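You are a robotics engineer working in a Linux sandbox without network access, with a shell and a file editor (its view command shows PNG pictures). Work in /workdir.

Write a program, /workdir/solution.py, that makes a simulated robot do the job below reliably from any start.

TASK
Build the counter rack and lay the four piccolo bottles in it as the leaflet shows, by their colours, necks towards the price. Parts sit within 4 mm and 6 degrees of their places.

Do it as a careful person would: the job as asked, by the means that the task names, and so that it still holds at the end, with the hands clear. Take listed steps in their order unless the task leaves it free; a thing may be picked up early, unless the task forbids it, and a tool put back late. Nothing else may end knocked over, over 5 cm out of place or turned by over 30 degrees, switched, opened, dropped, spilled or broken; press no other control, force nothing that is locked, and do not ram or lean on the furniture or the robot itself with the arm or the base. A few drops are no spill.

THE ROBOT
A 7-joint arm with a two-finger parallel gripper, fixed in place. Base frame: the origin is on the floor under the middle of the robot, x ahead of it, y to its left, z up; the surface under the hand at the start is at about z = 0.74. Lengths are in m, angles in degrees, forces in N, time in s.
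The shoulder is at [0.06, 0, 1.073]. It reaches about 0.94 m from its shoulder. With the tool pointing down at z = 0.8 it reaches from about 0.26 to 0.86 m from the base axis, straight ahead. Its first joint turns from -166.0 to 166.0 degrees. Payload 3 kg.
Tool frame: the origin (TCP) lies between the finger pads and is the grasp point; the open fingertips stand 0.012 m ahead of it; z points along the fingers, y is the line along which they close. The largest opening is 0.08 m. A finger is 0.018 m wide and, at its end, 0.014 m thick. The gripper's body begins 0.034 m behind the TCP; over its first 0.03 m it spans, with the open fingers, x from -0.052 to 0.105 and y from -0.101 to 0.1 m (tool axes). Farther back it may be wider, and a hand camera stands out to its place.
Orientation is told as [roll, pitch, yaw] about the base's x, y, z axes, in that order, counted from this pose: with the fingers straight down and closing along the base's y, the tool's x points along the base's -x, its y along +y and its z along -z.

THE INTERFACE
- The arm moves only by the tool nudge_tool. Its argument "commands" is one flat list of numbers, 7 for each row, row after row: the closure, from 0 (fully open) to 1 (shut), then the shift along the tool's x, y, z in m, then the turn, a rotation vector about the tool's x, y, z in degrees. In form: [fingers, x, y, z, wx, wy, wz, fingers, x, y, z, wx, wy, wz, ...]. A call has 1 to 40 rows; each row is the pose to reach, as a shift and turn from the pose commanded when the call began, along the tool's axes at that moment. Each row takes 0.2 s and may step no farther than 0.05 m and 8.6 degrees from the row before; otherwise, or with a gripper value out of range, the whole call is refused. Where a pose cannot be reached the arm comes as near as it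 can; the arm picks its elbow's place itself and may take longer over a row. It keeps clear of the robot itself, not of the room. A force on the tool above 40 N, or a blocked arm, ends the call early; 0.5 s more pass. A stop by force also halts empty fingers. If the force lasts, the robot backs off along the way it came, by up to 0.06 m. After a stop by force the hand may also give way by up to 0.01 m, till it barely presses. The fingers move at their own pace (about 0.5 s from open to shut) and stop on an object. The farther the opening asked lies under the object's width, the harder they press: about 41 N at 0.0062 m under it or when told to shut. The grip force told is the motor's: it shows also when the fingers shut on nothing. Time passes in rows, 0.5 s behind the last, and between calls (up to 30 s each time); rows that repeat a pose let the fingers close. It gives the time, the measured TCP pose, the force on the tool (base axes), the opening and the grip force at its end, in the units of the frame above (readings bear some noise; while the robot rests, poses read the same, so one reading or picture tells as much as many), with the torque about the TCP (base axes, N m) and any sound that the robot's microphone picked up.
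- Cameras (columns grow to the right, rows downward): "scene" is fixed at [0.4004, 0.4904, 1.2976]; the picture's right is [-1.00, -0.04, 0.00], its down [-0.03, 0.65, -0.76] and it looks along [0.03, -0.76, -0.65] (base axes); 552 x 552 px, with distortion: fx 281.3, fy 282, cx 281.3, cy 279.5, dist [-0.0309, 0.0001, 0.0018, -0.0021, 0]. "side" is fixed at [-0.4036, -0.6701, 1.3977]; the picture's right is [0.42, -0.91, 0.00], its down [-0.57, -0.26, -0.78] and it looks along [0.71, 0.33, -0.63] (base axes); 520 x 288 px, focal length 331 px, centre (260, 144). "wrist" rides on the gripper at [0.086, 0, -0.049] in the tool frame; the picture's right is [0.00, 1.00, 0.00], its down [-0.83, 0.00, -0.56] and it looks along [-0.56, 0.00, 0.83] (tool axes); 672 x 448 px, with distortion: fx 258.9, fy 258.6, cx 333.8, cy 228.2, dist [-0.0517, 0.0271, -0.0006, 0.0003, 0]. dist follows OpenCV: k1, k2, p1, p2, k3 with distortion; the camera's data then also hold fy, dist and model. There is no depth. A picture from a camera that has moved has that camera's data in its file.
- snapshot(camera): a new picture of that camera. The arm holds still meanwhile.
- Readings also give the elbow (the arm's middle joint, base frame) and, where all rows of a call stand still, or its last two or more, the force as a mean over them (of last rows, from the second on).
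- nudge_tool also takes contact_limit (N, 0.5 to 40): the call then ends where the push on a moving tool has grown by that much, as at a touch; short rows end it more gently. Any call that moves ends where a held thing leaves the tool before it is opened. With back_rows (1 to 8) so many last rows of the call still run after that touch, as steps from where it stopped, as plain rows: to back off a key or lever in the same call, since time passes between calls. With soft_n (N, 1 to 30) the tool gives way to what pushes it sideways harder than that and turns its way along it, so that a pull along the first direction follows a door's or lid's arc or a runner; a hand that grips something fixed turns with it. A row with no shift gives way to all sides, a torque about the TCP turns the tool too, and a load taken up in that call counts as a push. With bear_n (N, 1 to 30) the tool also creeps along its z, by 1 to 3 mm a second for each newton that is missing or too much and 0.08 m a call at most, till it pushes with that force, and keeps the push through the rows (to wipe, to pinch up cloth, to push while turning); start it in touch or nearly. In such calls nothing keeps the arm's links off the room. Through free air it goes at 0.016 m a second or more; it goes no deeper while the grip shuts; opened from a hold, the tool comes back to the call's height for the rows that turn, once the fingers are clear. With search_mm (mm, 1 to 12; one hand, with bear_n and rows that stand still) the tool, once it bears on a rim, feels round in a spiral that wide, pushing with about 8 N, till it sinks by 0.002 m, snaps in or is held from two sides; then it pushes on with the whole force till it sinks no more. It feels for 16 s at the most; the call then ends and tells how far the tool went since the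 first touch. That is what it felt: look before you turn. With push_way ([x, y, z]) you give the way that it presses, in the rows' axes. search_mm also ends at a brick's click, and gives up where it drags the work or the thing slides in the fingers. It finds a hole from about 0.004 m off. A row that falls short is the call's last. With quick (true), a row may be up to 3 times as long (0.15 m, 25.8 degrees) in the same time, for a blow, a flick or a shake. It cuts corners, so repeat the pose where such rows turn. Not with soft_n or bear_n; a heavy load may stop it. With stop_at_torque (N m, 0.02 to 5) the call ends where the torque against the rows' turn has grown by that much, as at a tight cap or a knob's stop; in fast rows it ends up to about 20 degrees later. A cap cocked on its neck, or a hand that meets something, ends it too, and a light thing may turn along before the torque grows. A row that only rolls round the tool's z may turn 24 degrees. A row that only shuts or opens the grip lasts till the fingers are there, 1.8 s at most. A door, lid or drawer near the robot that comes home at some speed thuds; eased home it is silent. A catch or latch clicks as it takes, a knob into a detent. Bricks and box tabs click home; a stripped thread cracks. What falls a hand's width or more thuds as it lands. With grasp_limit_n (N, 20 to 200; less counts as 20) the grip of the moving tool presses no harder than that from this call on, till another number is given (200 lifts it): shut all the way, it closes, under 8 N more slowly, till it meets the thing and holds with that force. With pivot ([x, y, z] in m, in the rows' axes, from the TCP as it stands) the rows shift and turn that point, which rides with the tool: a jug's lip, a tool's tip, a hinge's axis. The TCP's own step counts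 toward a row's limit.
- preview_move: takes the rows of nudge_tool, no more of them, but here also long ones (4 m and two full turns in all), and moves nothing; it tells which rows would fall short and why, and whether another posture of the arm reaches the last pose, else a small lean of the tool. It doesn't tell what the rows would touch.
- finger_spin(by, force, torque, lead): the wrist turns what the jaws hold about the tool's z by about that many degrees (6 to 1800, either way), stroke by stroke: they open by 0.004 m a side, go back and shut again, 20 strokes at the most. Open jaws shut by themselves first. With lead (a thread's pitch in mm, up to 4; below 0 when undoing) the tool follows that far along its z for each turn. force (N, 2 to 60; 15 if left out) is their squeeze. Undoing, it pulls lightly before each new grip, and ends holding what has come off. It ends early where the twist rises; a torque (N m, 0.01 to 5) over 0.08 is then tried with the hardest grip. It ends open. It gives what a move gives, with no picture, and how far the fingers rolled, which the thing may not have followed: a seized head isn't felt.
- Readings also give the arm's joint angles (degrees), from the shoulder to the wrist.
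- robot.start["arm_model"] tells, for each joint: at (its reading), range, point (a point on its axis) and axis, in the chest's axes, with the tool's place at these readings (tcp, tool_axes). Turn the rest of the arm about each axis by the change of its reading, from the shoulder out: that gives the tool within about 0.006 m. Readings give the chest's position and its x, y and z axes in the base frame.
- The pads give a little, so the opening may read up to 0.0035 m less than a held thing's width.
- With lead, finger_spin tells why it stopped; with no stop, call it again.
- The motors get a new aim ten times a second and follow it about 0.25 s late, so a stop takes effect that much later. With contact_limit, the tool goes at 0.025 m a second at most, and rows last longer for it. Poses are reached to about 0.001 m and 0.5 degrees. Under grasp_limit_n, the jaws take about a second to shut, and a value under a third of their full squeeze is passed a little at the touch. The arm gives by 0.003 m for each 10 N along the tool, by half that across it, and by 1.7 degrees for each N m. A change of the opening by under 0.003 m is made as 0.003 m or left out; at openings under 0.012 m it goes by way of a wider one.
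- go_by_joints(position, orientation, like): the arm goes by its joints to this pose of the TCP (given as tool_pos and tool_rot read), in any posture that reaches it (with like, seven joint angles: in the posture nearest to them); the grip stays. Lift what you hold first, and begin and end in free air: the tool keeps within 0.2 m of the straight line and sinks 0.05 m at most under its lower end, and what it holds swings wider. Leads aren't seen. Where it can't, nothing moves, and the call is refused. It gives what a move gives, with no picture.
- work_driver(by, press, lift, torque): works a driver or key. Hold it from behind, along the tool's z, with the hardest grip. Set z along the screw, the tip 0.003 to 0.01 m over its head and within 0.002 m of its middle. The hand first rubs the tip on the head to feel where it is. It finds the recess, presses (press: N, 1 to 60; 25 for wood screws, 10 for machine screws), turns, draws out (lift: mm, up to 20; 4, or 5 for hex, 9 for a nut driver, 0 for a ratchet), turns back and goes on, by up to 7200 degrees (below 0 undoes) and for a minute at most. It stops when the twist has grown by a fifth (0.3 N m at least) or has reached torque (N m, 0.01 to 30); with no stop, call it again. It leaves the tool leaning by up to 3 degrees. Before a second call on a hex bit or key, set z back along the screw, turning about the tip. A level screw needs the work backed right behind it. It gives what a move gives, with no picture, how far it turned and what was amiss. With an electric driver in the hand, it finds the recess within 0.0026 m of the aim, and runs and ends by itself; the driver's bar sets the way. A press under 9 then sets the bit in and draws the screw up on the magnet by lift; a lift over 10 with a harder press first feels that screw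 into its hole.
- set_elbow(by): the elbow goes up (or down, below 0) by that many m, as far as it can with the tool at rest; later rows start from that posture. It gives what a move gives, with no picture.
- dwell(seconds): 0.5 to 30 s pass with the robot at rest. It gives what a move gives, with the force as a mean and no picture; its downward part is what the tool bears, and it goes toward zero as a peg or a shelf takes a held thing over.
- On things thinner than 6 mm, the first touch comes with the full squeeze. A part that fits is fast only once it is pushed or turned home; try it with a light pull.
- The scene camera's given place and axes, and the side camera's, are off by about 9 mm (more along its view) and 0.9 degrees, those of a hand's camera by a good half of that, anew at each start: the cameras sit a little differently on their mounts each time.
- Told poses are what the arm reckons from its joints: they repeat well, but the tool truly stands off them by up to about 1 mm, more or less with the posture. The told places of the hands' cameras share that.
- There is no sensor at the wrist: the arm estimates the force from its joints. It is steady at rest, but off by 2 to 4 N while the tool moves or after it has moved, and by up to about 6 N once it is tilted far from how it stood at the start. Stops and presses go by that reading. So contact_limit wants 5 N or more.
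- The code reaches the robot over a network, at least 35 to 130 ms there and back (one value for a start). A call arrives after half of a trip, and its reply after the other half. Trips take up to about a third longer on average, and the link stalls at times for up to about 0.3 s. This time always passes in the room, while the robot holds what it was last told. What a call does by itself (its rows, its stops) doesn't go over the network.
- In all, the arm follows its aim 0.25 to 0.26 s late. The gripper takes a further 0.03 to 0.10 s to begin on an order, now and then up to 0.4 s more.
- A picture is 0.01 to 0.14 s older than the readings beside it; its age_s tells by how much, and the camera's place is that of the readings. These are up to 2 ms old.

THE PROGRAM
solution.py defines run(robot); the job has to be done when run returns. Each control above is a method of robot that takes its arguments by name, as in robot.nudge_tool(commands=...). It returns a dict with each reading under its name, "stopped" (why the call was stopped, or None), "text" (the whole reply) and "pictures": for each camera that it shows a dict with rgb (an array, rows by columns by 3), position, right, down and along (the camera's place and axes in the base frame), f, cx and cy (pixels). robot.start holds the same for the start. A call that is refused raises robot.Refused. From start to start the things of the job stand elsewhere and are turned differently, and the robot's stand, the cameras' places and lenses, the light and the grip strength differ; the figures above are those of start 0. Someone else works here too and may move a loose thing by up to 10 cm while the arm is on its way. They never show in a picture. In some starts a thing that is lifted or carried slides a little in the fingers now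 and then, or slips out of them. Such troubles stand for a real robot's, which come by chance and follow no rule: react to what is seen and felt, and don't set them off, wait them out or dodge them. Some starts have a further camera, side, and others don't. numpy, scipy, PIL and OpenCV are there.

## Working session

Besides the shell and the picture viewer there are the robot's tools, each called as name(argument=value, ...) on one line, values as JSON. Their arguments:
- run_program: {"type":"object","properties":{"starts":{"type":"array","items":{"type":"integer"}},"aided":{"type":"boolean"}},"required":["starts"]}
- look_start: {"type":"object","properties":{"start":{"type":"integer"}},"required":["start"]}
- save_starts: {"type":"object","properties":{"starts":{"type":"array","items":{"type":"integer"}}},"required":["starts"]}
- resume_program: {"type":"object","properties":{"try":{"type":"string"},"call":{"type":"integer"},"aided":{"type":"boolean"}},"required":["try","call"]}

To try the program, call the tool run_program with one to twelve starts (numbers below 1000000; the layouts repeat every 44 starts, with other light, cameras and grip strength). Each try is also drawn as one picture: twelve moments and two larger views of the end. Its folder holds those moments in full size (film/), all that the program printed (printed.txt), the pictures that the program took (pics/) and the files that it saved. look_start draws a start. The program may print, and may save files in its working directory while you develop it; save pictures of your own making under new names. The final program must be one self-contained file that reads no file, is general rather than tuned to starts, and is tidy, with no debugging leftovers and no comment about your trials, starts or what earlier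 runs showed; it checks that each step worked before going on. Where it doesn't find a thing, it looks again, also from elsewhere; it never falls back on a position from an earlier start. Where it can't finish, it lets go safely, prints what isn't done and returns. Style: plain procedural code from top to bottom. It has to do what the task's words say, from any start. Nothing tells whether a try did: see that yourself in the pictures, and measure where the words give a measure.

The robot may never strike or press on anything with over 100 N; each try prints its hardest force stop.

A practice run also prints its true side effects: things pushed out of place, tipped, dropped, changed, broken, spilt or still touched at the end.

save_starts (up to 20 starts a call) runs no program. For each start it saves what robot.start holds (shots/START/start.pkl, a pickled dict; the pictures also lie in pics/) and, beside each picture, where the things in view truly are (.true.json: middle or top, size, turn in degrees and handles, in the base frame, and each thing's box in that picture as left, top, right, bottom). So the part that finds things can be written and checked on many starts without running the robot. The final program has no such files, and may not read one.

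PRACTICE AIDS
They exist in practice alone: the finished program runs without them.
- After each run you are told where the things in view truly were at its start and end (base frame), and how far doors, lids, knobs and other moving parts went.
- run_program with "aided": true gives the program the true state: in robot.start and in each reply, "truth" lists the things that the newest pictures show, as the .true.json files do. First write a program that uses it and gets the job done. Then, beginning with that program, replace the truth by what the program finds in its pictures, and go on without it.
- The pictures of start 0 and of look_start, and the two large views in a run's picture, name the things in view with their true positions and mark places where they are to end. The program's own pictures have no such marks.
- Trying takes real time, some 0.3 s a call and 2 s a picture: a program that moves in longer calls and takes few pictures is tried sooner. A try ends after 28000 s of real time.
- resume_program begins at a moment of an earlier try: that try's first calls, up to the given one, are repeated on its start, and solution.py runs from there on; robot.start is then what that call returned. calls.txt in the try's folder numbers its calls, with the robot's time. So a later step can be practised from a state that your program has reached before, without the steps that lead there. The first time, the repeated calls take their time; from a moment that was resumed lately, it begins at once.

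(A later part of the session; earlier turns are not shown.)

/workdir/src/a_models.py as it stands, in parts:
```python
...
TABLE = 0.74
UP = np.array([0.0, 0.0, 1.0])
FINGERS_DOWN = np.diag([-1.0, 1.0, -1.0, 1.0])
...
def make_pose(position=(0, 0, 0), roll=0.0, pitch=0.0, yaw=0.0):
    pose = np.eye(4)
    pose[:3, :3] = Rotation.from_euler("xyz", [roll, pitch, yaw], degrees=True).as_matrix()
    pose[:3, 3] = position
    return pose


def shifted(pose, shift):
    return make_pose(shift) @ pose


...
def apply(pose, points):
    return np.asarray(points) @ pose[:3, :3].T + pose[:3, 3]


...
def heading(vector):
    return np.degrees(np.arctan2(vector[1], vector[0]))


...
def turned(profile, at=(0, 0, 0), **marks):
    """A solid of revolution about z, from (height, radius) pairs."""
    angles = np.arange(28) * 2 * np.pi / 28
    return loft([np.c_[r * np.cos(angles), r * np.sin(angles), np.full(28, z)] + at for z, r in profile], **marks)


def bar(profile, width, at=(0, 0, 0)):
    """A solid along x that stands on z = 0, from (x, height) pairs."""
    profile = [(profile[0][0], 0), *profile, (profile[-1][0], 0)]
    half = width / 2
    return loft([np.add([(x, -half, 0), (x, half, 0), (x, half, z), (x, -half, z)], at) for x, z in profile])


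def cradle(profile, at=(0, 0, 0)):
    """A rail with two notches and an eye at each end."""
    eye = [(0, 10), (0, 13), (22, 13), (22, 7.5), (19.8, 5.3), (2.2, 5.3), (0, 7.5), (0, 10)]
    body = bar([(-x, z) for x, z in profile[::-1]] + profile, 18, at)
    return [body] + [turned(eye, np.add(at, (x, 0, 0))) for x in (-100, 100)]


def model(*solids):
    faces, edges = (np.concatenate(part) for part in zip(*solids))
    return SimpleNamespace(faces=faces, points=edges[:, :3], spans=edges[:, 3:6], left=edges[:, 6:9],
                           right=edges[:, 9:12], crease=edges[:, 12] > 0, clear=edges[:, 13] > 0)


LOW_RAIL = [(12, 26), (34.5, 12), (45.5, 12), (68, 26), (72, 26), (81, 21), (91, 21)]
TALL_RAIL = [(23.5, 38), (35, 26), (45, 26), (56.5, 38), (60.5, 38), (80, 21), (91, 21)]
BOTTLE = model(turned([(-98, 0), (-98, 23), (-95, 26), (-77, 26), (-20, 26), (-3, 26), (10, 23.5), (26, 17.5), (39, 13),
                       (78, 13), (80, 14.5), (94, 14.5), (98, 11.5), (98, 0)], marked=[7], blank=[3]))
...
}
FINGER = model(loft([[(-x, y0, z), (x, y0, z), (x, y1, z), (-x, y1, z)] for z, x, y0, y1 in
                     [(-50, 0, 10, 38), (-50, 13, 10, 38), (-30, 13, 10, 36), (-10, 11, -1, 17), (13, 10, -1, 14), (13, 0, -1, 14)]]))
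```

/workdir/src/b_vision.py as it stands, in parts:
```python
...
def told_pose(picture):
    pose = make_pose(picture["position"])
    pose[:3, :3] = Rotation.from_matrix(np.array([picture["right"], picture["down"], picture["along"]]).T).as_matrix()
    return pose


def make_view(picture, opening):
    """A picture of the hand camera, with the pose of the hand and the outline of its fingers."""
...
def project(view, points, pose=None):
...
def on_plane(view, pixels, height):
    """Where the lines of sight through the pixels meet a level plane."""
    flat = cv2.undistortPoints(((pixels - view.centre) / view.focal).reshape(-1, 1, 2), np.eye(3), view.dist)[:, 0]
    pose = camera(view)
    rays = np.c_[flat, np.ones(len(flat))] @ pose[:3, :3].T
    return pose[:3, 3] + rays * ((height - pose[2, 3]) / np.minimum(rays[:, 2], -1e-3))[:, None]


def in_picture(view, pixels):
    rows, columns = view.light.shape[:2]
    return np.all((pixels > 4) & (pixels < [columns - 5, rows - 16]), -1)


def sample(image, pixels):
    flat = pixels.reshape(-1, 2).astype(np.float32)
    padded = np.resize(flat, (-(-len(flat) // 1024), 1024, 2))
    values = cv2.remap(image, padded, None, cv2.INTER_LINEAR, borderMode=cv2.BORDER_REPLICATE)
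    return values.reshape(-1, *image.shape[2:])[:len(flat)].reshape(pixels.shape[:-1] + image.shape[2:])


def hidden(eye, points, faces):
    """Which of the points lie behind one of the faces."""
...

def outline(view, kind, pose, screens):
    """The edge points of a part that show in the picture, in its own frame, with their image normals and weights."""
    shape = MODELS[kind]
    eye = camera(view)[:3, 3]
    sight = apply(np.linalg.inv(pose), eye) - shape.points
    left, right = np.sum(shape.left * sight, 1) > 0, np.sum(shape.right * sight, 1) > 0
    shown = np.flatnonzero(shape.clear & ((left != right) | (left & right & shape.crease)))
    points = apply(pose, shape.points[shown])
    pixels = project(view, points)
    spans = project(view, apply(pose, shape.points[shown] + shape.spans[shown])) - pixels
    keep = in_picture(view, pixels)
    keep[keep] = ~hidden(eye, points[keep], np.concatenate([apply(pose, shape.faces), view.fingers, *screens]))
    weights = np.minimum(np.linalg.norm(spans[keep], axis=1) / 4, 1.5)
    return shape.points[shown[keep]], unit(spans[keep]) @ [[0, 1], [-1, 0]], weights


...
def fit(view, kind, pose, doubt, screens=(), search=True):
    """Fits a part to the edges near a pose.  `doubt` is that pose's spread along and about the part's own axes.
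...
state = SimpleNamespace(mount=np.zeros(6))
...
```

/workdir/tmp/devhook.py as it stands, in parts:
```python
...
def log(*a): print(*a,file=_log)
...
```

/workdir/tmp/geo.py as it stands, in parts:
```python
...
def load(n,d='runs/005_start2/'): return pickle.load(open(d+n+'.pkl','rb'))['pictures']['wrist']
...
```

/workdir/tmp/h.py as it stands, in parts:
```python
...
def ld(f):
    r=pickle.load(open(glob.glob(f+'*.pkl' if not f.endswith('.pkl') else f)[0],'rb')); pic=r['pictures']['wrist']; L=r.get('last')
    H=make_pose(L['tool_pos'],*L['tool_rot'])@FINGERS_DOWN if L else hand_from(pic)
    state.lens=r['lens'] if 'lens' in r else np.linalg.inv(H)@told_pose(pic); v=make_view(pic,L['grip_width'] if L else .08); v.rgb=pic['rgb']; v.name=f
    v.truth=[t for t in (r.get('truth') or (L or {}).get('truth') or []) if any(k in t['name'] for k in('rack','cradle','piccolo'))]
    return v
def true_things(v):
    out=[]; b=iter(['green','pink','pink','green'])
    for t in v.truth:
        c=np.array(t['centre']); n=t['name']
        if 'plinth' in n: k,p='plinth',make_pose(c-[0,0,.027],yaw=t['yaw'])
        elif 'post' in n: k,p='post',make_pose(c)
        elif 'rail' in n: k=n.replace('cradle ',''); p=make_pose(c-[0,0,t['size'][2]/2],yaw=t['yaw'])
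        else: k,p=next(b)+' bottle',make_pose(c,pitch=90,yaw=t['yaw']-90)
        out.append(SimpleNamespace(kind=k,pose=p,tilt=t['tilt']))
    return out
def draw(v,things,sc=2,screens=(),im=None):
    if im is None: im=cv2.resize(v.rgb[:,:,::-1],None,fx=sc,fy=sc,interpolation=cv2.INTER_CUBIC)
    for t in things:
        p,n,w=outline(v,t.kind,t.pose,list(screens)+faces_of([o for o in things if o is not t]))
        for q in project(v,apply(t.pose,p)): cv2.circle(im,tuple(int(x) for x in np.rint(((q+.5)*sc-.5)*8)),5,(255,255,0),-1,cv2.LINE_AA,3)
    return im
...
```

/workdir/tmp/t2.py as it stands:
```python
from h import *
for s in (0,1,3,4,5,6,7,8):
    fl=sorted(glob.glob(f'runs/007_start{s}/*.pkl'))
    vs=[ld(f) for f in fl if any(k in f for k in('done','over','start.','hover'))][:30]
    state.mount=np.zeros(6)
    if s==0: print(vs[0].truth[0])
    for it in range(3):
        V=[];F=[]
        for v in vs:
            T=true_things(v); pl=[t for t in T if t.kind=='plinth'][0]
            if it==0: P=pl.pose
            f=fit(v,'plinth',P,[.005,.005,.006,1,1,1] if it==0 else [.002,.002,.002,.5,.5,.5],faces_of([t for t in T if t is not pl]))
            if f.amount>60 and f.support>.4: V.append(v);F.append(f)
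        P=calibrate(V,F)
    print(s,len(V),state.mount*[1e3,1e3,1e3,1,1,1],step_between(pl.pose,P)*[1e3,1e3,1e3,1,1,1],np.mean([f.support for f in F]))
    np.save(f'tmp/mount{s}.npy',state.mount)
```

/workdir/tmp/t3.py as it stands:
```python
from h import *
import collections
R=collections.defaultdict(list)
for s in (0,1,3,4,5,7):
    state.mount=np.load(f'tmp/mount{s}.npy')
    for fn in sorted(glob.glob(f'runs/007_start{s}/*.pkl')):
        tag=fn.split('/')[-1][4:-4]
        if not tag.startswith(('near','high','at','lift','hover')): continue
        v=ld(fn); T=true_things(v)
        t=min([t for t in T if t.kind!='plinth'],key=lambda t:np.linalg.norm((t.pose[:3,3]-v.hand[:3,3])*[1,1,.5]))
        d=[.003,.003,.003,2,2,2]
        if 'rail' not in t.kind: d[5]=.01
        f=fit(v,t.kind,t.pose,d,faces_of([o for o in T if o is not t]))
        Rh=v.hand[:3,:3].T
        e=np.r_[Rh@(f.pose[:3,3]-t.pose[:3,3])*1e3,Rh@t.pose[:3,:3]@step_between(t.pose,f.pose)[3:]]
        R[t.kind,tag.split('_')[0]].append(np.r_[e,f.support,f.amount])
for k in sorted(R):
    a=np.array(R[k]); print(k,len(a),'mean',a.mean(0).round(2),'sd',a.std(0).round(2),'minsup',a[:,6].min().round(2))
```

View /workdir/tmp/a.png

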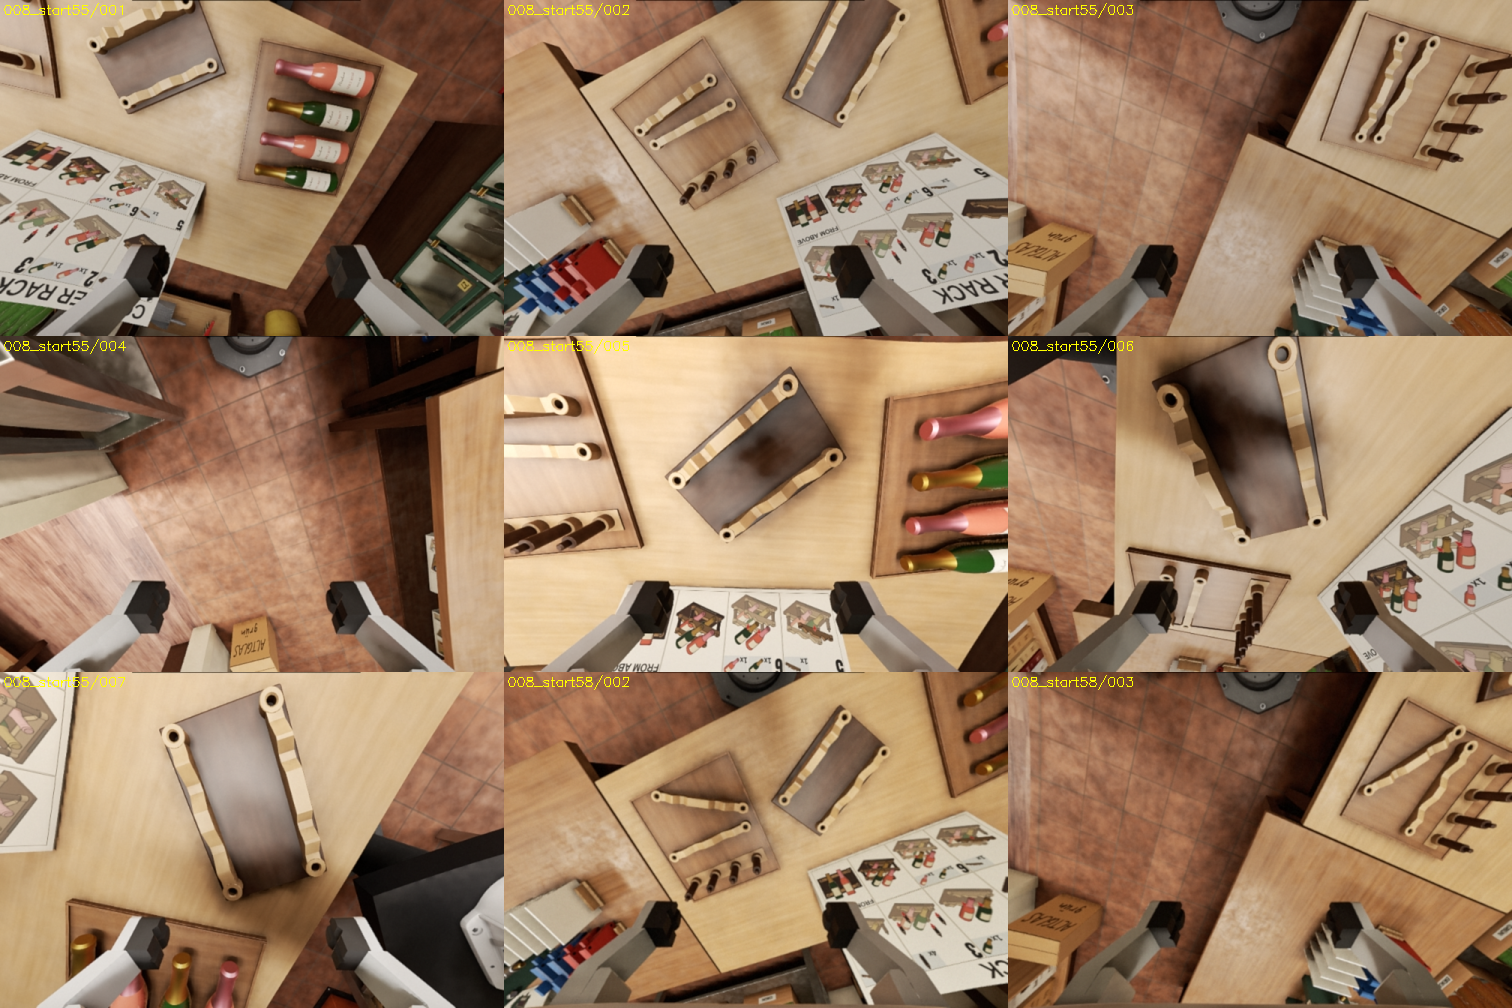

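```bash
cd /workdir && cat > tmp/t5.py <<'E'
from h import *
import collections,json
R=collections.defaultdict(list)
def add(v,tag):
    T=true_things(v)
    for t in T:
        if 'bottle' in t.kind: P={'glass':[(0,0,z) for z in(-90,-84,-10,0,10,18)],'foil':[(0,0,z) for z in(40,55,70,85)]}
        elif t.kind=='post': P={'':[(0,0,z) for z in(-20,-10,0,10,20)]}
        elif t.kind=='plinth': P={'hole':[(x,y,34) for x in(-100,100) for y in(-57,57)],'base':[(x,0,16) for x in(-80,-40,0,40,80)],'table':[(x,y,0) for x in(-150,150) for y in(-30,30)]}
        else: P={'hole':[(x,0,18) for x in(-100,100)],'wood':[(x,0,24) for x in(-70,-10,0,10,70)]}
        for k,p in P.items():
            q=project(v,apply(t.pose,np.array(p)/1000))
            if in_picture(v,q).all() and q[:,1].max()<300:
                c=np.sqrt(sample(v.light,q)); 
                R[t.kind,k].append(np.r_[np.median(c,0),np.median(np.log(c[:,0]*c[:,2]/c[:,1]**2))])
for f in sorted(glob.glob('runs/008*/00[1-4].pkl')+glob.glob('runs/007*/001*.pkl')): add(ld(f),f)
for s in range(32):
    st=pickle.load(open(f'shots/{s}/start.pkl','rb')); pic=st['pictures']['wrist']
    state.lens=np.linalg.inv(make_pose(st['tool_pos'],*st['tool_rot'])@FINGERS_DOWN)@told_pose(pic)
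    v=make_view(pic,.08); tr={}
    for f in glob.glob(f'shots/{s}/**/*.true.json',recursive=True):
        j=json.load(open(f)); j=j if isinstance(j,list) else j['things']
        if len([t for t in j if any(k in t['name'] for k in('rack','cradle','piccolo'))])==11: v.truth=[t for t in j if any(k in t['name'] for k in('rack','cradle','piccolo'))]
    if hasattr(v,'truth'): add(v,s)
for k in sorted(R):
    a=np.array(R[k]); print(k,len(a),*np.percentile(a,[0,10,50,90,100],axis=0).round(2))
E
python tmp/t5.py
```

```text
('green bottle', 'foil') 57 [83.1  44.25 26.88 -0.51] [90.83 50.48 27.61 -0.47] [116.96  70.62  31.76  -0.32] [188.71 145.55  73.26   0.  ] [229.08 186.49 101.05   0.22]
('green bottle', 'glass') 41 [41.72 34.87 26.86 -1.17] [51.52 67.12 35.28 -0.98] [66.91 79.48 42.85 -0.7 ] [126.35 116.    91.29  -0.28] [245.9  231.67 170.48  -0.02]
('low rail', 'hole') 23 [59.98 47.18 37.06 -0.13] [81.23 61.86 44.86 -0.13] [142.64 119.32  89.02  -0.09] [212.09 186.86 150.95  -0.04] [243.71 229.11 197.69   0.03]
('low rail', 'wood') 27 [185.38 159.14 114.71  -0.16] [195.15 164.08 120.59  -0.14] [208.23 183.68 140.39  -0.12] [231.61 206.66 163.79  -0.08] [238.63 225.15 195.46  -0.07]
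('pink bottle', 'foil') 55 [108.63  50.51  38.26   0.25] [118.95  57.96  54.69   0.3 ] [163.09 103.24 103.89   0.56] [228.21 170.15 169.22   0.65] [247.87 196.78 199.68   0.68]
('pink bottle', 'glass') 44 [147.63  64.22  46.77   0.03] [199.27 108.78  87.73   0.13] [214.34 134.64 108.09   0.26] [246.47 177.54 163.52   0.39] [251.73 246.03 238.08   0.51]
('plinth', 'base') 34 [92.77 76.18 59.37  0.03] [108.29  81.9   67.2    0.04] [133.71 103.63  87.87   0.07] [160.55 132.01 118.75   0.1 ] [170.54 154.43 144.6    0.12]
('plinth', 'hole') 24 [49.65 42.11 36.23 -0.14] [75.12 61.63 45.2  -0.11] [116.18  97.35  73.95  -0.08] [218.63 186.87 143.56  -0.02] [231.4  209.04 174.51   0.  ]
('plinth', 'table') 24 [170.38 138.71 100.32  -0.16] [182.07 152.62 114.29  -0.14] [207.61 179.02 131.37  -0.11] [229.7  195.6  162.19  -0.07] [235.94 220.08 188.64  -0.06]
('post', '') 59 [39.25 28.44 26.67 -0.03] [40.55 29.   26.79  0.11] [50.19 32.46 27.36  0.24] [63.39 42.77 33.62  0.29] [153.96 114.03  82.06   0.33]
('tall rail', 'hole') 28 [54.63 39.11 28.81 -0.14] [57.5  43.74 33.21 -0.11] [108.15  90.13  71.41  -0.06] [197.31 167.5  127.47   0.04] [223.8  194.63 156.97   0.11]
('tall rail', 'wood') 29 [83.23 50.61 31.56 -0.17] [154.24 122.97  92.92  -0.14] [205.67 179.36 138.69  -0.1 ] [229.46 205.4  170.34  -0.05] [239.42 212.56 174.13   0.03]
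```

```bash
cd /workdir && python - <<'E'
s=open('src/a_models.py').read()
a=s.index('def model(*solids)'); b=s.index('LOW_RAIL =')
s=s[:a]+'''def model(*solids, colour=None, probes=()):
    """A part made of solids, which shows its colour at the probe points."""
    faces, edges = (np.concatenate(part) for part in zip(*solids))
    return SimpleNamespace(faces=faces, points=edges[:, :3], spans=edges[:, 3:6], left=edges[:, 6:9], right=edges[:, 9:12],
                           crease=edges[:, 12] > 0, clear=edges[:, 13] > 0, colour=colour, probes=np.array(probes) / 1000)


DARK, GREEN, PINK = 8, 9, 10
'''+s[b:]
a=s.index('BOTTLE = model('); b=s.index('FINGER = ')
s=s[:a]+'''BOTTLE = turned([(-98, 0), (-98, 23), (-95, 26), (-77, 26), (-20, 26), (-3, 26), (10, 23.5), (26, 17.5), (39, 13),
                 (78, 13), (80, 14.5), (94, 14.5), (98, 11.5), (98, 0)], marked=[7], blank=[3])
POST = turned([(-43, 0), (-43, 3.2), (-40.5, 4.8), (-30, 4.8), (-30, 8.5), (-28.5, 10), (28.5, 10), (30, 8.5), (30, 4.8),
               (40.5, 4.8), (43, 3.2), (43, 0)])
PLINTH = [bar([(-122, 16), (122, 16)], 154), *cradle(LOW_RAIL, (0, 57, 16)), *cradle(TALL_RAIL, (0, -57, 16))]
MODELS = {
    "rack": model(*PLINTH),
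    "post": model(POST, colour=DARK, probes=[(0, 0, z) for z in (-24, -12, 0, 12, 24)]),
    "low rail": model(*cradle(LOW_RAIL)),
    "tall rail": model(*cradle(TALL_RAIL)),
    "green bottle": model(BOTTLE, colour=GREEN, probes=[(0, 0, z) for z in range(-10, 90, 10)]),
    "pink bottle": model(BOTTLE, colour=PINK, probes=[(0, 0, z) for z in range(-10, 90, 10)]),
}
'''+s[b:]
open('src/a_models.py','w').write(s)
E
sed -i "s/'plinth',make_pose/'rack',make_pose/" tmp/h.py; sed -i "s/'plinth'/'rack'/g" tmp/t2.py tmp/t3.py
cat > src/b_vz_hunt.py <<'E'


# ---------------------------------------------------------------- searching a picture for parts

CELL = 0.0025
TILE = 64


def feature_maps(view):
    """For each pixel: how well an edge fits each of eight directions, then how dark, green and pink it is."""
    tone = np.log(view.light) / 2
    across, down = (cv2.Sobel(tone, cv2.CV_32F, *order, scale=1 / 8) for order in ((1, 0), (0, 1)))
    total = np.sum(across ** 2 + down ** 2, -1) + 1e-9
    strength = np.sqrt(total) / (np.sqrt(total) + 0.05)
    maps = []
    for x, y, _ in map(level, np.arange(8) * 22.5):
        share = np.sum((across * np.float32(x) + down * np.float32(y)) ** 2, -1) / total
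        maps.append(cv2.GaussianBlur(cv2.dilate(share ** 5 * strength, np.ones((3, 3))), (0, 0), 1.0))
    maps = list(maps - 0.5 * np.mean(maps, 0))
    red, tint = np.sqrt(view.light[..., 0]), tone @ np.float32([1, -2, 1])
    dark = np.clip((130 - red) / 50, 0, 1)
    return np.stack(maps + [dark, np.clip((-0.15 - tint) / 0.2, 0, 1), np.clip((tint - 0.05) / 0.2, 0, 1) * (1 - dark)])


def read_maps(view, points):
    pixels = project(view, points)
    columns, rows = np.moveaxis(np.rint(pixels).astype(int) * in_picture(view, pixels)[..., None], -1, 0)
    return view.maps[:, rows, columns] * in_picture(view, pixels)


def matches(view, kind, rest, yaws, middle):
    """Slides a part, lying as in `rest`, over a square of the table; returns (score, pose) where it matches best."""
    shape, margin = MODELS[kind], 72
    height = apply(rest, shape.points)[:, 2].mean()
    cells = (np.arange(TILE + 2 * margin) - margin - TILE // 2) * CELL
    ground = np.stack(np.broadcast_arrays(cells[:, None] + middle[0], cells + middle[1], height), -1)
    windows = np.lib.stride_tricks.sliding_window_view(read_maps(view, ground), (TILE, TILE), (1, 2))
    some = np.random.default_rng(0).permutation(np.flatnonzero(shape.clear))[:900]
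    some = some[~hidden(rest[:3, 3] + UP, apply(rest, shape.points[some]), apply(rest, shape.faces))]

    def mean_at(channels, pixels):
        offsets = np.rint((on_plane(view, pixels, height)[:, :2] - middle[:2]) / CELL).astype(int) + margin
        return windows[(channels, *np.clip(offsets, 0, 2 * margin).T)].mean(0)

    poses, scores = [make_pose([*middle[:2], 0], yaw=yaw) @ rest for yaw in yaws], []
    for pose in poses:
        shown = some[facing(shape, apply(np.linalg.inv(pose), view.told[:3, 3]), some)]
        shown = shown[np.argsort(-np.linalg.norm(shape.spans[shown], axis=1) * np.linspace(1, 0, len(shown)))[:90]]
        pixels, ends = project(view, apply(pose, [shape.points[shown], shape.points[shown] + shape.spans[shown]]))
        score = mean_at(np.rint(heading((ends - pixels).T) / 22.5 + 4).astype(int) % 8, pixels)
        scores.append(score * mean_at(shape.colour, project(view, apply(pose, shape.probes))) if shape.colour else score)
    best, turn = np.max(scores, 0), np.argmax(scores, 0)
    peaks = np.argwhere((best == cv2.dilate(best, np.ones((15, 15)))) & (best > 0.1))
    return [(best[i, j], shifted(poses[turn[i, j]], (cells[i + margin], cells[j + margin], 0))) for i, j in peaks]


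def candidates(view, kind, rest, yaws):
    """The likeliest places of a part in a picture taken from above."""
    focus = on_plane(view, view.centre[None] - [0, 40], TABLE)[0]
    tiles = [focus + (np.array([i, j, 0]) - 1.5) * TILE * CELL for i, j in np.ndindex(4, 4)]
    return sorted((match for middle in tiles for match in matches(view, kind, rest, yaws, middle)), key=lambda m: -m[0])
E
python - <<'E'
s=open('/workdir/src/b_vision.py').read()
s=s.replace('''def outline(view, kind, pose, screens):''','''def facing(shape, eye, chosen=slice(None)):
    """Which edge points of a shape lie on its outline or on a crease, as seen from a point in its own frame."""
    sight = eye - shape.points[chosen]
    left, right = np.sum(shape.left[chosen] * sight, 1) > 0, np.sum(shape.right[chosen] * sight, 1) > 0
    return shape.clear[chosen] & ((left != right) | (left & right & shape.crease[chosen]))


def outline(view, kind, pose, screens):''')
a=s.index('    sight = apply(np.linalg.inv(pose), eye) - shape.points'); b=s.index('    points = apply(pose, shape.points[shown])')
s=s[:a]+'    shown = np.flatnonzero(facing(shape, apply(np.linalg.inv(pose), eye)))\n'+s[b:]
open('/workdir/src/b_vision.py','w').write(s)
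E
cat > tmp/t6.py <<'E'
from h import *
print({k:(len(m.points),len(m.faces)) for k,m in MODELS.items()})
REST={'rack':(make_pose((0,0,.74)),range(0,360,5)),'post':(make_pose((0,0,.798)),[0]),'low rail':(make_pose((0,0,.746)),range(0,180,5)),'tall rail':(make_pose((0,0,.746)),range(0,180,5)),
 'green bottle':(make_pose((0,0,.772),pitch=90),range(0,360,5)),'pink bottle':(make_pose((0,0,.772),pitch=90),range(0,360,5))}
for f in sys.argv[1:]:
    v=ld(f); T=true_things(v); t0=time.time(); v.maps=feature_maps(v); print(f,round(time.time()-t0,2))
    for k,(r,y) in REST.items():
        t0=time.time(); c=candidates(v,k,r,y); dt=time.time()-t0
        def lab(p):
            if not T: return '?'
            t=min(T,key=lambda t:np.linalg.norm((t.pose-p)[:2,3])); d=np.linalg.norm((t.pose-p)[:2,3])
            return f'{t.kind[:2]}{d*1000:.0f}' if d<.02 else '-'
        print('  ',k,round(dt,1),' '.join(f'{s:.2f}:{lab(p)}' for s,p in c[:9]))
E
python tmp/t6.py runs/008_start55/00{1,2,3}.pkl runs/008_start58/00{1,2}.pkl
```

```text
{'rack': (4768, 916), 'post': (1260, 308), 'low rail': (2048, 452), 'tall rail': (2152, 452), 'green bottle': (2744, 364), 'pink bottle': (2744, 364)}
runs/008_start55/001.pkl 0.07
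   rack 0.7 0.43:ra2 0.36:- 0.34:- 0.33:gr8 0.33:- 0.32:gr18 0.31:- 0.31:- 0.31:-
   post 0.1 0.30:- 0.25:- 0.23:- 0.23:gr8 0.23:- 0.21:- 0.20:- 0.20:- 0.19:-
   low rail 0.4 0.41:- 0.32:- 0.30:gr15 0.29:gr12 0.29:pi17 0.28:- 0.28:gr19 0.28:- 0.28:pi14
   tall rail 0.3 0.36:- 0.34:- 0.33:pi12 0.32:gr19 0.32:- 0.32:gr11 0.31:- 0.31:gr17 0.30:gr10
   green bottle 0.7 0.38:gr2 0.35:gr7 0.35:- 0.34:gr15 0.25:- 0.25:gr14 0.22:gr13 0.19:- 0.19:pi18
   pink bottle 0.8 0.32:pi19 0.31:- 0.30:- 0.28:pi9 0.26:- 0.22:- 0.20:- 0.19:- 0.18:-
runs/008_start55/002.pkl 0.07
   rack 0.7 0.44:ra3 0.35:- 0.33:- 0.30:- 0.30:- 0.30:- 0.28:ta8 0.28:- 0.27:-
   post 0.1 0.46:po1 0.44:po2 0.43:- 0.40:po6 0.35:- 0.32:- 0.29:po11 0.29:- 0.24:-
   low rail 0.4 0.43:lo5 0.38:ta8 0.37:- 0.35:- 0.35:- 0.34:- 0.33:ta16 0.32:- 0.32:-
   tall rail 0.4 0.47:ta4 0.40:lo7 0.37:- 0.36:- 0.36:ta16 0.34:- 0.33:- 0.31:- 0.31:-
   green bottle 0.8 
   pink bottle 0.8 0.15:- 0.13:- 0.12:- 0.12:- 0.11:- 0.11:- 0.11:- 0.11:-
runs/008_start55/003.pkl 0.06
   rack 0.7 0.34:ta13 0.32:- 0.30:- 0.30:- 0.30:- 0.28:- 0.28:- 0.27:- 0.27:-
   post 0.1 0.25:- 0.23:- 0.23:- 0.22:- 0.21:- 0.21:- 0.20:- 0.19:- 0.19:-
   low rail 0.4 0.36:- 0.33:ta6 0.31:- 0.30:- 0.28:- 0.27:- 0.27:- 0.26:- 0.26:-
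   tall rail 0.4 0.44:ta6 0.31:- 0.30:- 0.28:- 0.28:- 0.28:- 0.27:- 0.27:- 0.27:-
   green bottle 0.8 
   pink bottle 0.8 0.15:- 0.13:- 0.13:- 0.13:- 0.12:- 0.12:- 0.12:- 0.12:- 0.11:-
runs/008_start58/001.pkl 0.07
   rack 0.7 0.44:ra4 0.34:- 0.34:- 0.33:- 0.33:- 0.33:pi14 0.33:- 0.33:- 0.32:-
   post 0.1 0.34:- 0.29:- 0.26:- 0.26:- 0.25:- 0.24:- 0.23:- 0.23:- 0.22:-
   low rail 0.4 0.39:- 0.38:- 0.34:- 0.32:gr17 0.31:gr18 0.31:- 0.30:pi16 0.30:- 0.30:-
   tall rail 0.4 0.41:- 0.37:- 0.33:- 0.32:- 0.31:- 0.31:- 0.31:- 0.31:- 0.30:pi4
   green bottle 0.8 0.34:- 0.33:- 0.31:- 0.23:- 0.22:- 0.19:pi14 0.18:- 0.17:- 0.17:-
   pink bottle 0.8 0.34:pi2 0.33:pi8 0.28:- 0.26:pi5 0.25:- 0.21:- 0.20:- 0.20:- 0.19:-
runs/008_start58/002.pkl 0.06
   rack 0.7 0.46:ra4 0.36:- 0.34:- 0.32:ra18 0.31:- 0.31:- 0.30:- 0.30:- 0.29:-
   post 0.1 0.41:po9 0.41:- 0.40:po12 0.37:po9 0.35:po9 0.27:- 0.27:- 0.26:- 0.23:-
   low rail 0.4 0.51:lo4 0.45:ta4 0.38:- 0.36:- 0.33:- 0.32:- 0.31:- 0.31:- 0.30:-
   tall rail 0.4 0.48:ta5 0.44:lo5 0.42:- 0.38:- 0.34:- 0.33:- 0.32:- 0.31:- 0.30:-
   green bottle 0.8 0.11:- 0.10:-
   pink bottle 0.8 0.16:- 0.15:- 0.11:- 0.10:-
```

```bash
cd /workdir && python - <<'E'
s=open('/workdir/src/b_vz_hunt.py').read()
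a=s.index('    some = np.random'); b=s.index('    best, turn')
s=s[:a]+'''    bare = np.flatnonzero(~hidden(rest[:3, 3] + UP, apply(rest, shape.points), apply(rest, shape.faces)))

    def mean_at(channels, pixels):
        offsets = np.rint((on_plane(view, pixels, height)[:, :2] - middle[:2]) / CELL).astype(int) + margin
        return windows[(channels, *np.clip(offsets, 0, 2 * margin).T)].mean(0)

    poses, scores = [make_pose([*middle[:2], 0], yaw=yaw) @ rest for yaw in yaws], []
    for pose in poses:
        shown = bare[facing(shape, apply(np.linalg.inv(pose), view.told[:3, 3]))[bare]]
        pixels, ends = project(view, apply(pose, [shape.points[shown], shape.points[shown] + shape.spans[shown]]))
        channels = np.rint(heading((ends - pixels).T) / 22.5 + 4).astype(int) % 8
        lengths = np.linalg.norm(ends - pixels, axis=1)
        shares = np.cumsum(lengths / np.sqrt(np.bincount(channels, lengths)[channels] + 1))
        chosen = np.searchsorted(shares, np.linspace(0, shares[-1], 120))
        score = mean_at(channels[chosen], pixels[chosen])
        scores.append(score * mean_at(shape.colour, project(view, apply(pose, shape.probes))) if shape.colour else score)
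'''+s[b:]
open('/workdir/src/b_vz_hunt.py','w').write(s)
E
cat > tmp/t6.py <<'E'
from h import *
REST={'rack':(make_pose((0,0,.74)),range(0,360,5)),'post':(make_pose((0,0,.798)),[0]),'low rail':(make_pose((0,0,.746)),range(0,180,5)),'tall rail':(make_pose((0,0,.746)),range(0,180,5)),
 'green bottle':(make_pose((0,0,.772),pitch=90),range(0,360,5)),'pink bottle':(make_pose((0,0,.772),pitch=90),range(0,360,5))}
for f in sys.argv[1:]:
    v=ld(f); T=true_things(v); t0=time.time(); v.maps=feature_maps(v); print(f,round(time.time()-t0,2))
    for k,(r,y) in REST.items():
        t0=time.time(); c=candidates(v,k,r,y); dt=time.time()-t0
        def lab(p):
            if not T: return '?'
            t=min(T,key=lambda t:np.linalg.norm((t.pose-p)[:2,3])); d=np.linalg.norm((t.pose-p)[:2,3])
            return f'{t.kind[:2]}{d*1000:.0f}' if d<.02 else '-'
        d=[.005,.005,.005,3,3,3]
        if 'bottle' in k or k=='post': d[5]=.01
        F=[fit(v,k,p,d) for s,p in c[:7]]
        print('  ',k,round(dt,1),' '.join(f'{s:.2f}/{f.support:.2f}:{lab(f.pose)}' for (s,p),f in zip(c,F)))
E
python tmp/t6.py runs/008_start55/00{1,2,3}.pkl runs/008_start58/00{1,2}.pkl
```

```text
runs/008_start55/001.pkl 0.07
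   rack 1.2 0.40/0.77:ra1 0.28/0.32:- 0.27/0.32:gr15 0.27/0.29:- 0.26/0.28:- 0.26/0.27:- 0.25/0.41:-
   post 0.1 0.32/0.40:- 0.30/0.41:- 0.26/0.33:- 0.24/0.18:gr16 0.23/0.31:- 0.22/0.33:- 0.22/0.36:-
   low rail 0.5 0.41/0.77:- 0.29/0.34:- 0.29/0.32:- 0.28/0.28:- 0.28/0.33:- 0.27/0.29:- 0.27/0.31:gr15
   tall rail 0.5 0.32/0.55:- 0.29/0.73:- 0.28/0.30:gr14 0.28/0.34:- 0.27/0.29:- 0.27/0.30:- 0.27/0.29:-
   green bottle 1.1 0.39/0.61:gr3 0.38/0.71:gr2 0.31/0.44:- 0.26/0.69:gr3 0.23/0.36:gr14 0.20/0.30:- 0.19/0.29:-
   pink bottle 1.0 0.37/0.38:pi16 0.32/0.62:pi2 0.28/0.55:- 0.26/0.49:- 0.23/0.37:- 0.21/0.30:- 0.21/0.36:-
runs/008_start55/002.pkl 0.06
   rack 1.2 0.37/0.75:ra1 0.33/0.39:- 0.27/0.41:- 0.25/0.38:ta14 0.24/0.24:- 0.24/0.24:- 0.23/0.37:-
   post 0.1 0.46/0.73:po2 0.45/0.73:po2 0.45/0.49:- 0.41/0.76:po2 0.38/0.54:- 0.30/0.40:- 0.30/0.73:po1
   low rail 0.5 0.43/0.80:lo3 0.38/0.54:ta4 0.35/0.31:- 0.33/0.74:- 0.32/0.74:- 0.30/0.42:ta19 0.30/0.39:-
   tall rail 0.5 0.44/0.80:ta3 0.35/0.70:lo4 0.31/0.42:ta19 0.30/0.44:- 0.29/0.43:- 0.29/0.32:- 0.29/0.35:-
   green bottle 1.1 
   pink bottle 1.1 0.13/0.31:- 0.12/0.23:- 0.12/0.33:- 0.11/0.26:- 0.11/0.33:- 0.11/0.22:- 0.10/0.33:-
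runs/008_start55/003.pkl 0.06
   rack 1.3 0.31/0.43:- 0.28/0.44:ta15 0.23/0.27:- 0.23/0.30:- 0.22/0.29:- 0.21/0.35:- 0.21/0.22:-
   post 0.1 0.26/0.33:- 0.24/0.27:- 0.23/0.17:- 0.23/0.22:- 0.22/0.42:- 0.22/0.40:- 0.22/0.30:-
   low rail 0.5 0.39/0.42:- 0.37/0.41:ta12 0.28/0.24:- 0.28/0.37:- 0.26/0.27:- 0.25/0.31:- 0.25/0.29:-
   tall rail 0.5 0.44/0.81:ta2 0.32/0.39:- 0.27/0.40:- 0.26/0.27:- 0.25/0.27:- 0.25/0.29:- 0.24/0.29:-
   green bottle 1.1 
   pink bottle 1.1 0.12/0.37:- 0.12/0.43:- 0.12/0.35:- 0.12/0.43:- 0.11/0.30:- 0.11/0.37:- 0.11/0.34:-
runs/008_start58/001.pkl 0.06
   rack 1.3 0.38/0.77:ra3 0.29/0.31:- 0.28/0.33:pi19 0.27/0.30:- 0.27/0.27:- 0.27/0.30:- 0.25/0.31:-
   post 0.1 0.35/0.41:- 0.30/0.35:- 0.27/0.41:- 0.26/0.30:- 0.25/0.31:- 0.24/0.36:- 0.23/0.44:-
   low rail 0.5 0.36/0.79:- 0.35/0.79:- 0.32/0.41:- 0.31/0.29:pi16 0.31/0.35:gr11 0.30/0.30:- 0.30/0.35:gr19
   tall rail 0.5 0.38/0.74:- 0.34/0.68:- 0.29/0.36:- 0.29/0.33:gr19 0.29/0.63:- 0.28/0.32:- 0.28/0.30:gr19
   green bottle 1.1 0.41/0.54:gr7 0.35/0.64:gr5 0.32/0.38:- 0.20/0.38:- 0.17/0.26:- 0.17/0.33:- 0.17/0.35:-
   pink bottle 1.1 0.37/0.51:pi5 0.35/0.66:pi2 0.28/0.67:pi2 0.23/0.34:- 0.21/0.37:- 0.20/0.36:- 0.20/0.32:-
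runs/008_start58/002.pkl 0.06
   rack 1.2 0.40/0.74:ra3 0.32/0.45:- 0.30/0.38:- 0.27/0.35:- 0.26/0.33:- 0.26/0.41:- 0.24/0.37:ra17
   post 0.1 0.43/0.53:- 0.43/0.71:po5 0.41/0.66:po8 0.41/0.69:po8 0.39/0.72:po5 0.29/0.48:- 0.27/0.25:-
   low rail 0.5 0.49/0.71:lo3 0.44/0.55:ta3 0.38/0.50:- 0.38/0.78:- 0.32/0.45:- 0.31/0.32:- 0.30/0.38:-
   tall rail 0.5 0.49/0.67:ta2 0.43/0.51:lo6 0.41/0.72:- 0.31/0.30:- 0.31/0.72:- 0.31/0.35:- 0.30/0.50:-
   green bottle 1.1 0.10/0.25:- 0.10/0.32:-
   pink bottle 1.1 0.13/0.25:- 0.12/0.38:- 0.11/0.41:-
```

```bash
cd /workdir && cat > tmp/t7.py <<'E'
from h import *
ims=[]
for f in sys.argv[1:]:
    v=ld(f); v.maps=feature_maps(v)
    k='pink bottle'
    c=candidates(v,k,make_pose((0,0,.772),pitch=90),range(0,360,5))[:3]
    im=cv2.resize(v.rgb[:,:,::-1],None,fx=4,fy=4,interpolation=cv2.INTER_CUBIC)
    im2=im.copy()
    for s,p in c: draw(v,[SimpleNamespace(kind=k,pose=p)],4,im=im); draw(v,[fit(v,k,p,[.005,.005,.005,3,3,.01])],4,im=im2)
    m=cv2.resize((np.dstack([v.maps[DARK],v.maps[GREEN],v.maps[PINK]])*255).astype('uint8'),None,fx=4,fy=4)
    ims.append(np.hstack([x[250:1050,1250:2050] for x in (im,im2,m)]))
cv2.imwrite('tmp/a.png',cv2.resize(np.vstack(ims),None,fx=.7,fy=.7,interpolation=cv2.INTER_AREA))
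E
python tmp/t7.py runs/008_start55/001.pkl runs/008_start58/001.pkl
```

```text
(no output)
```

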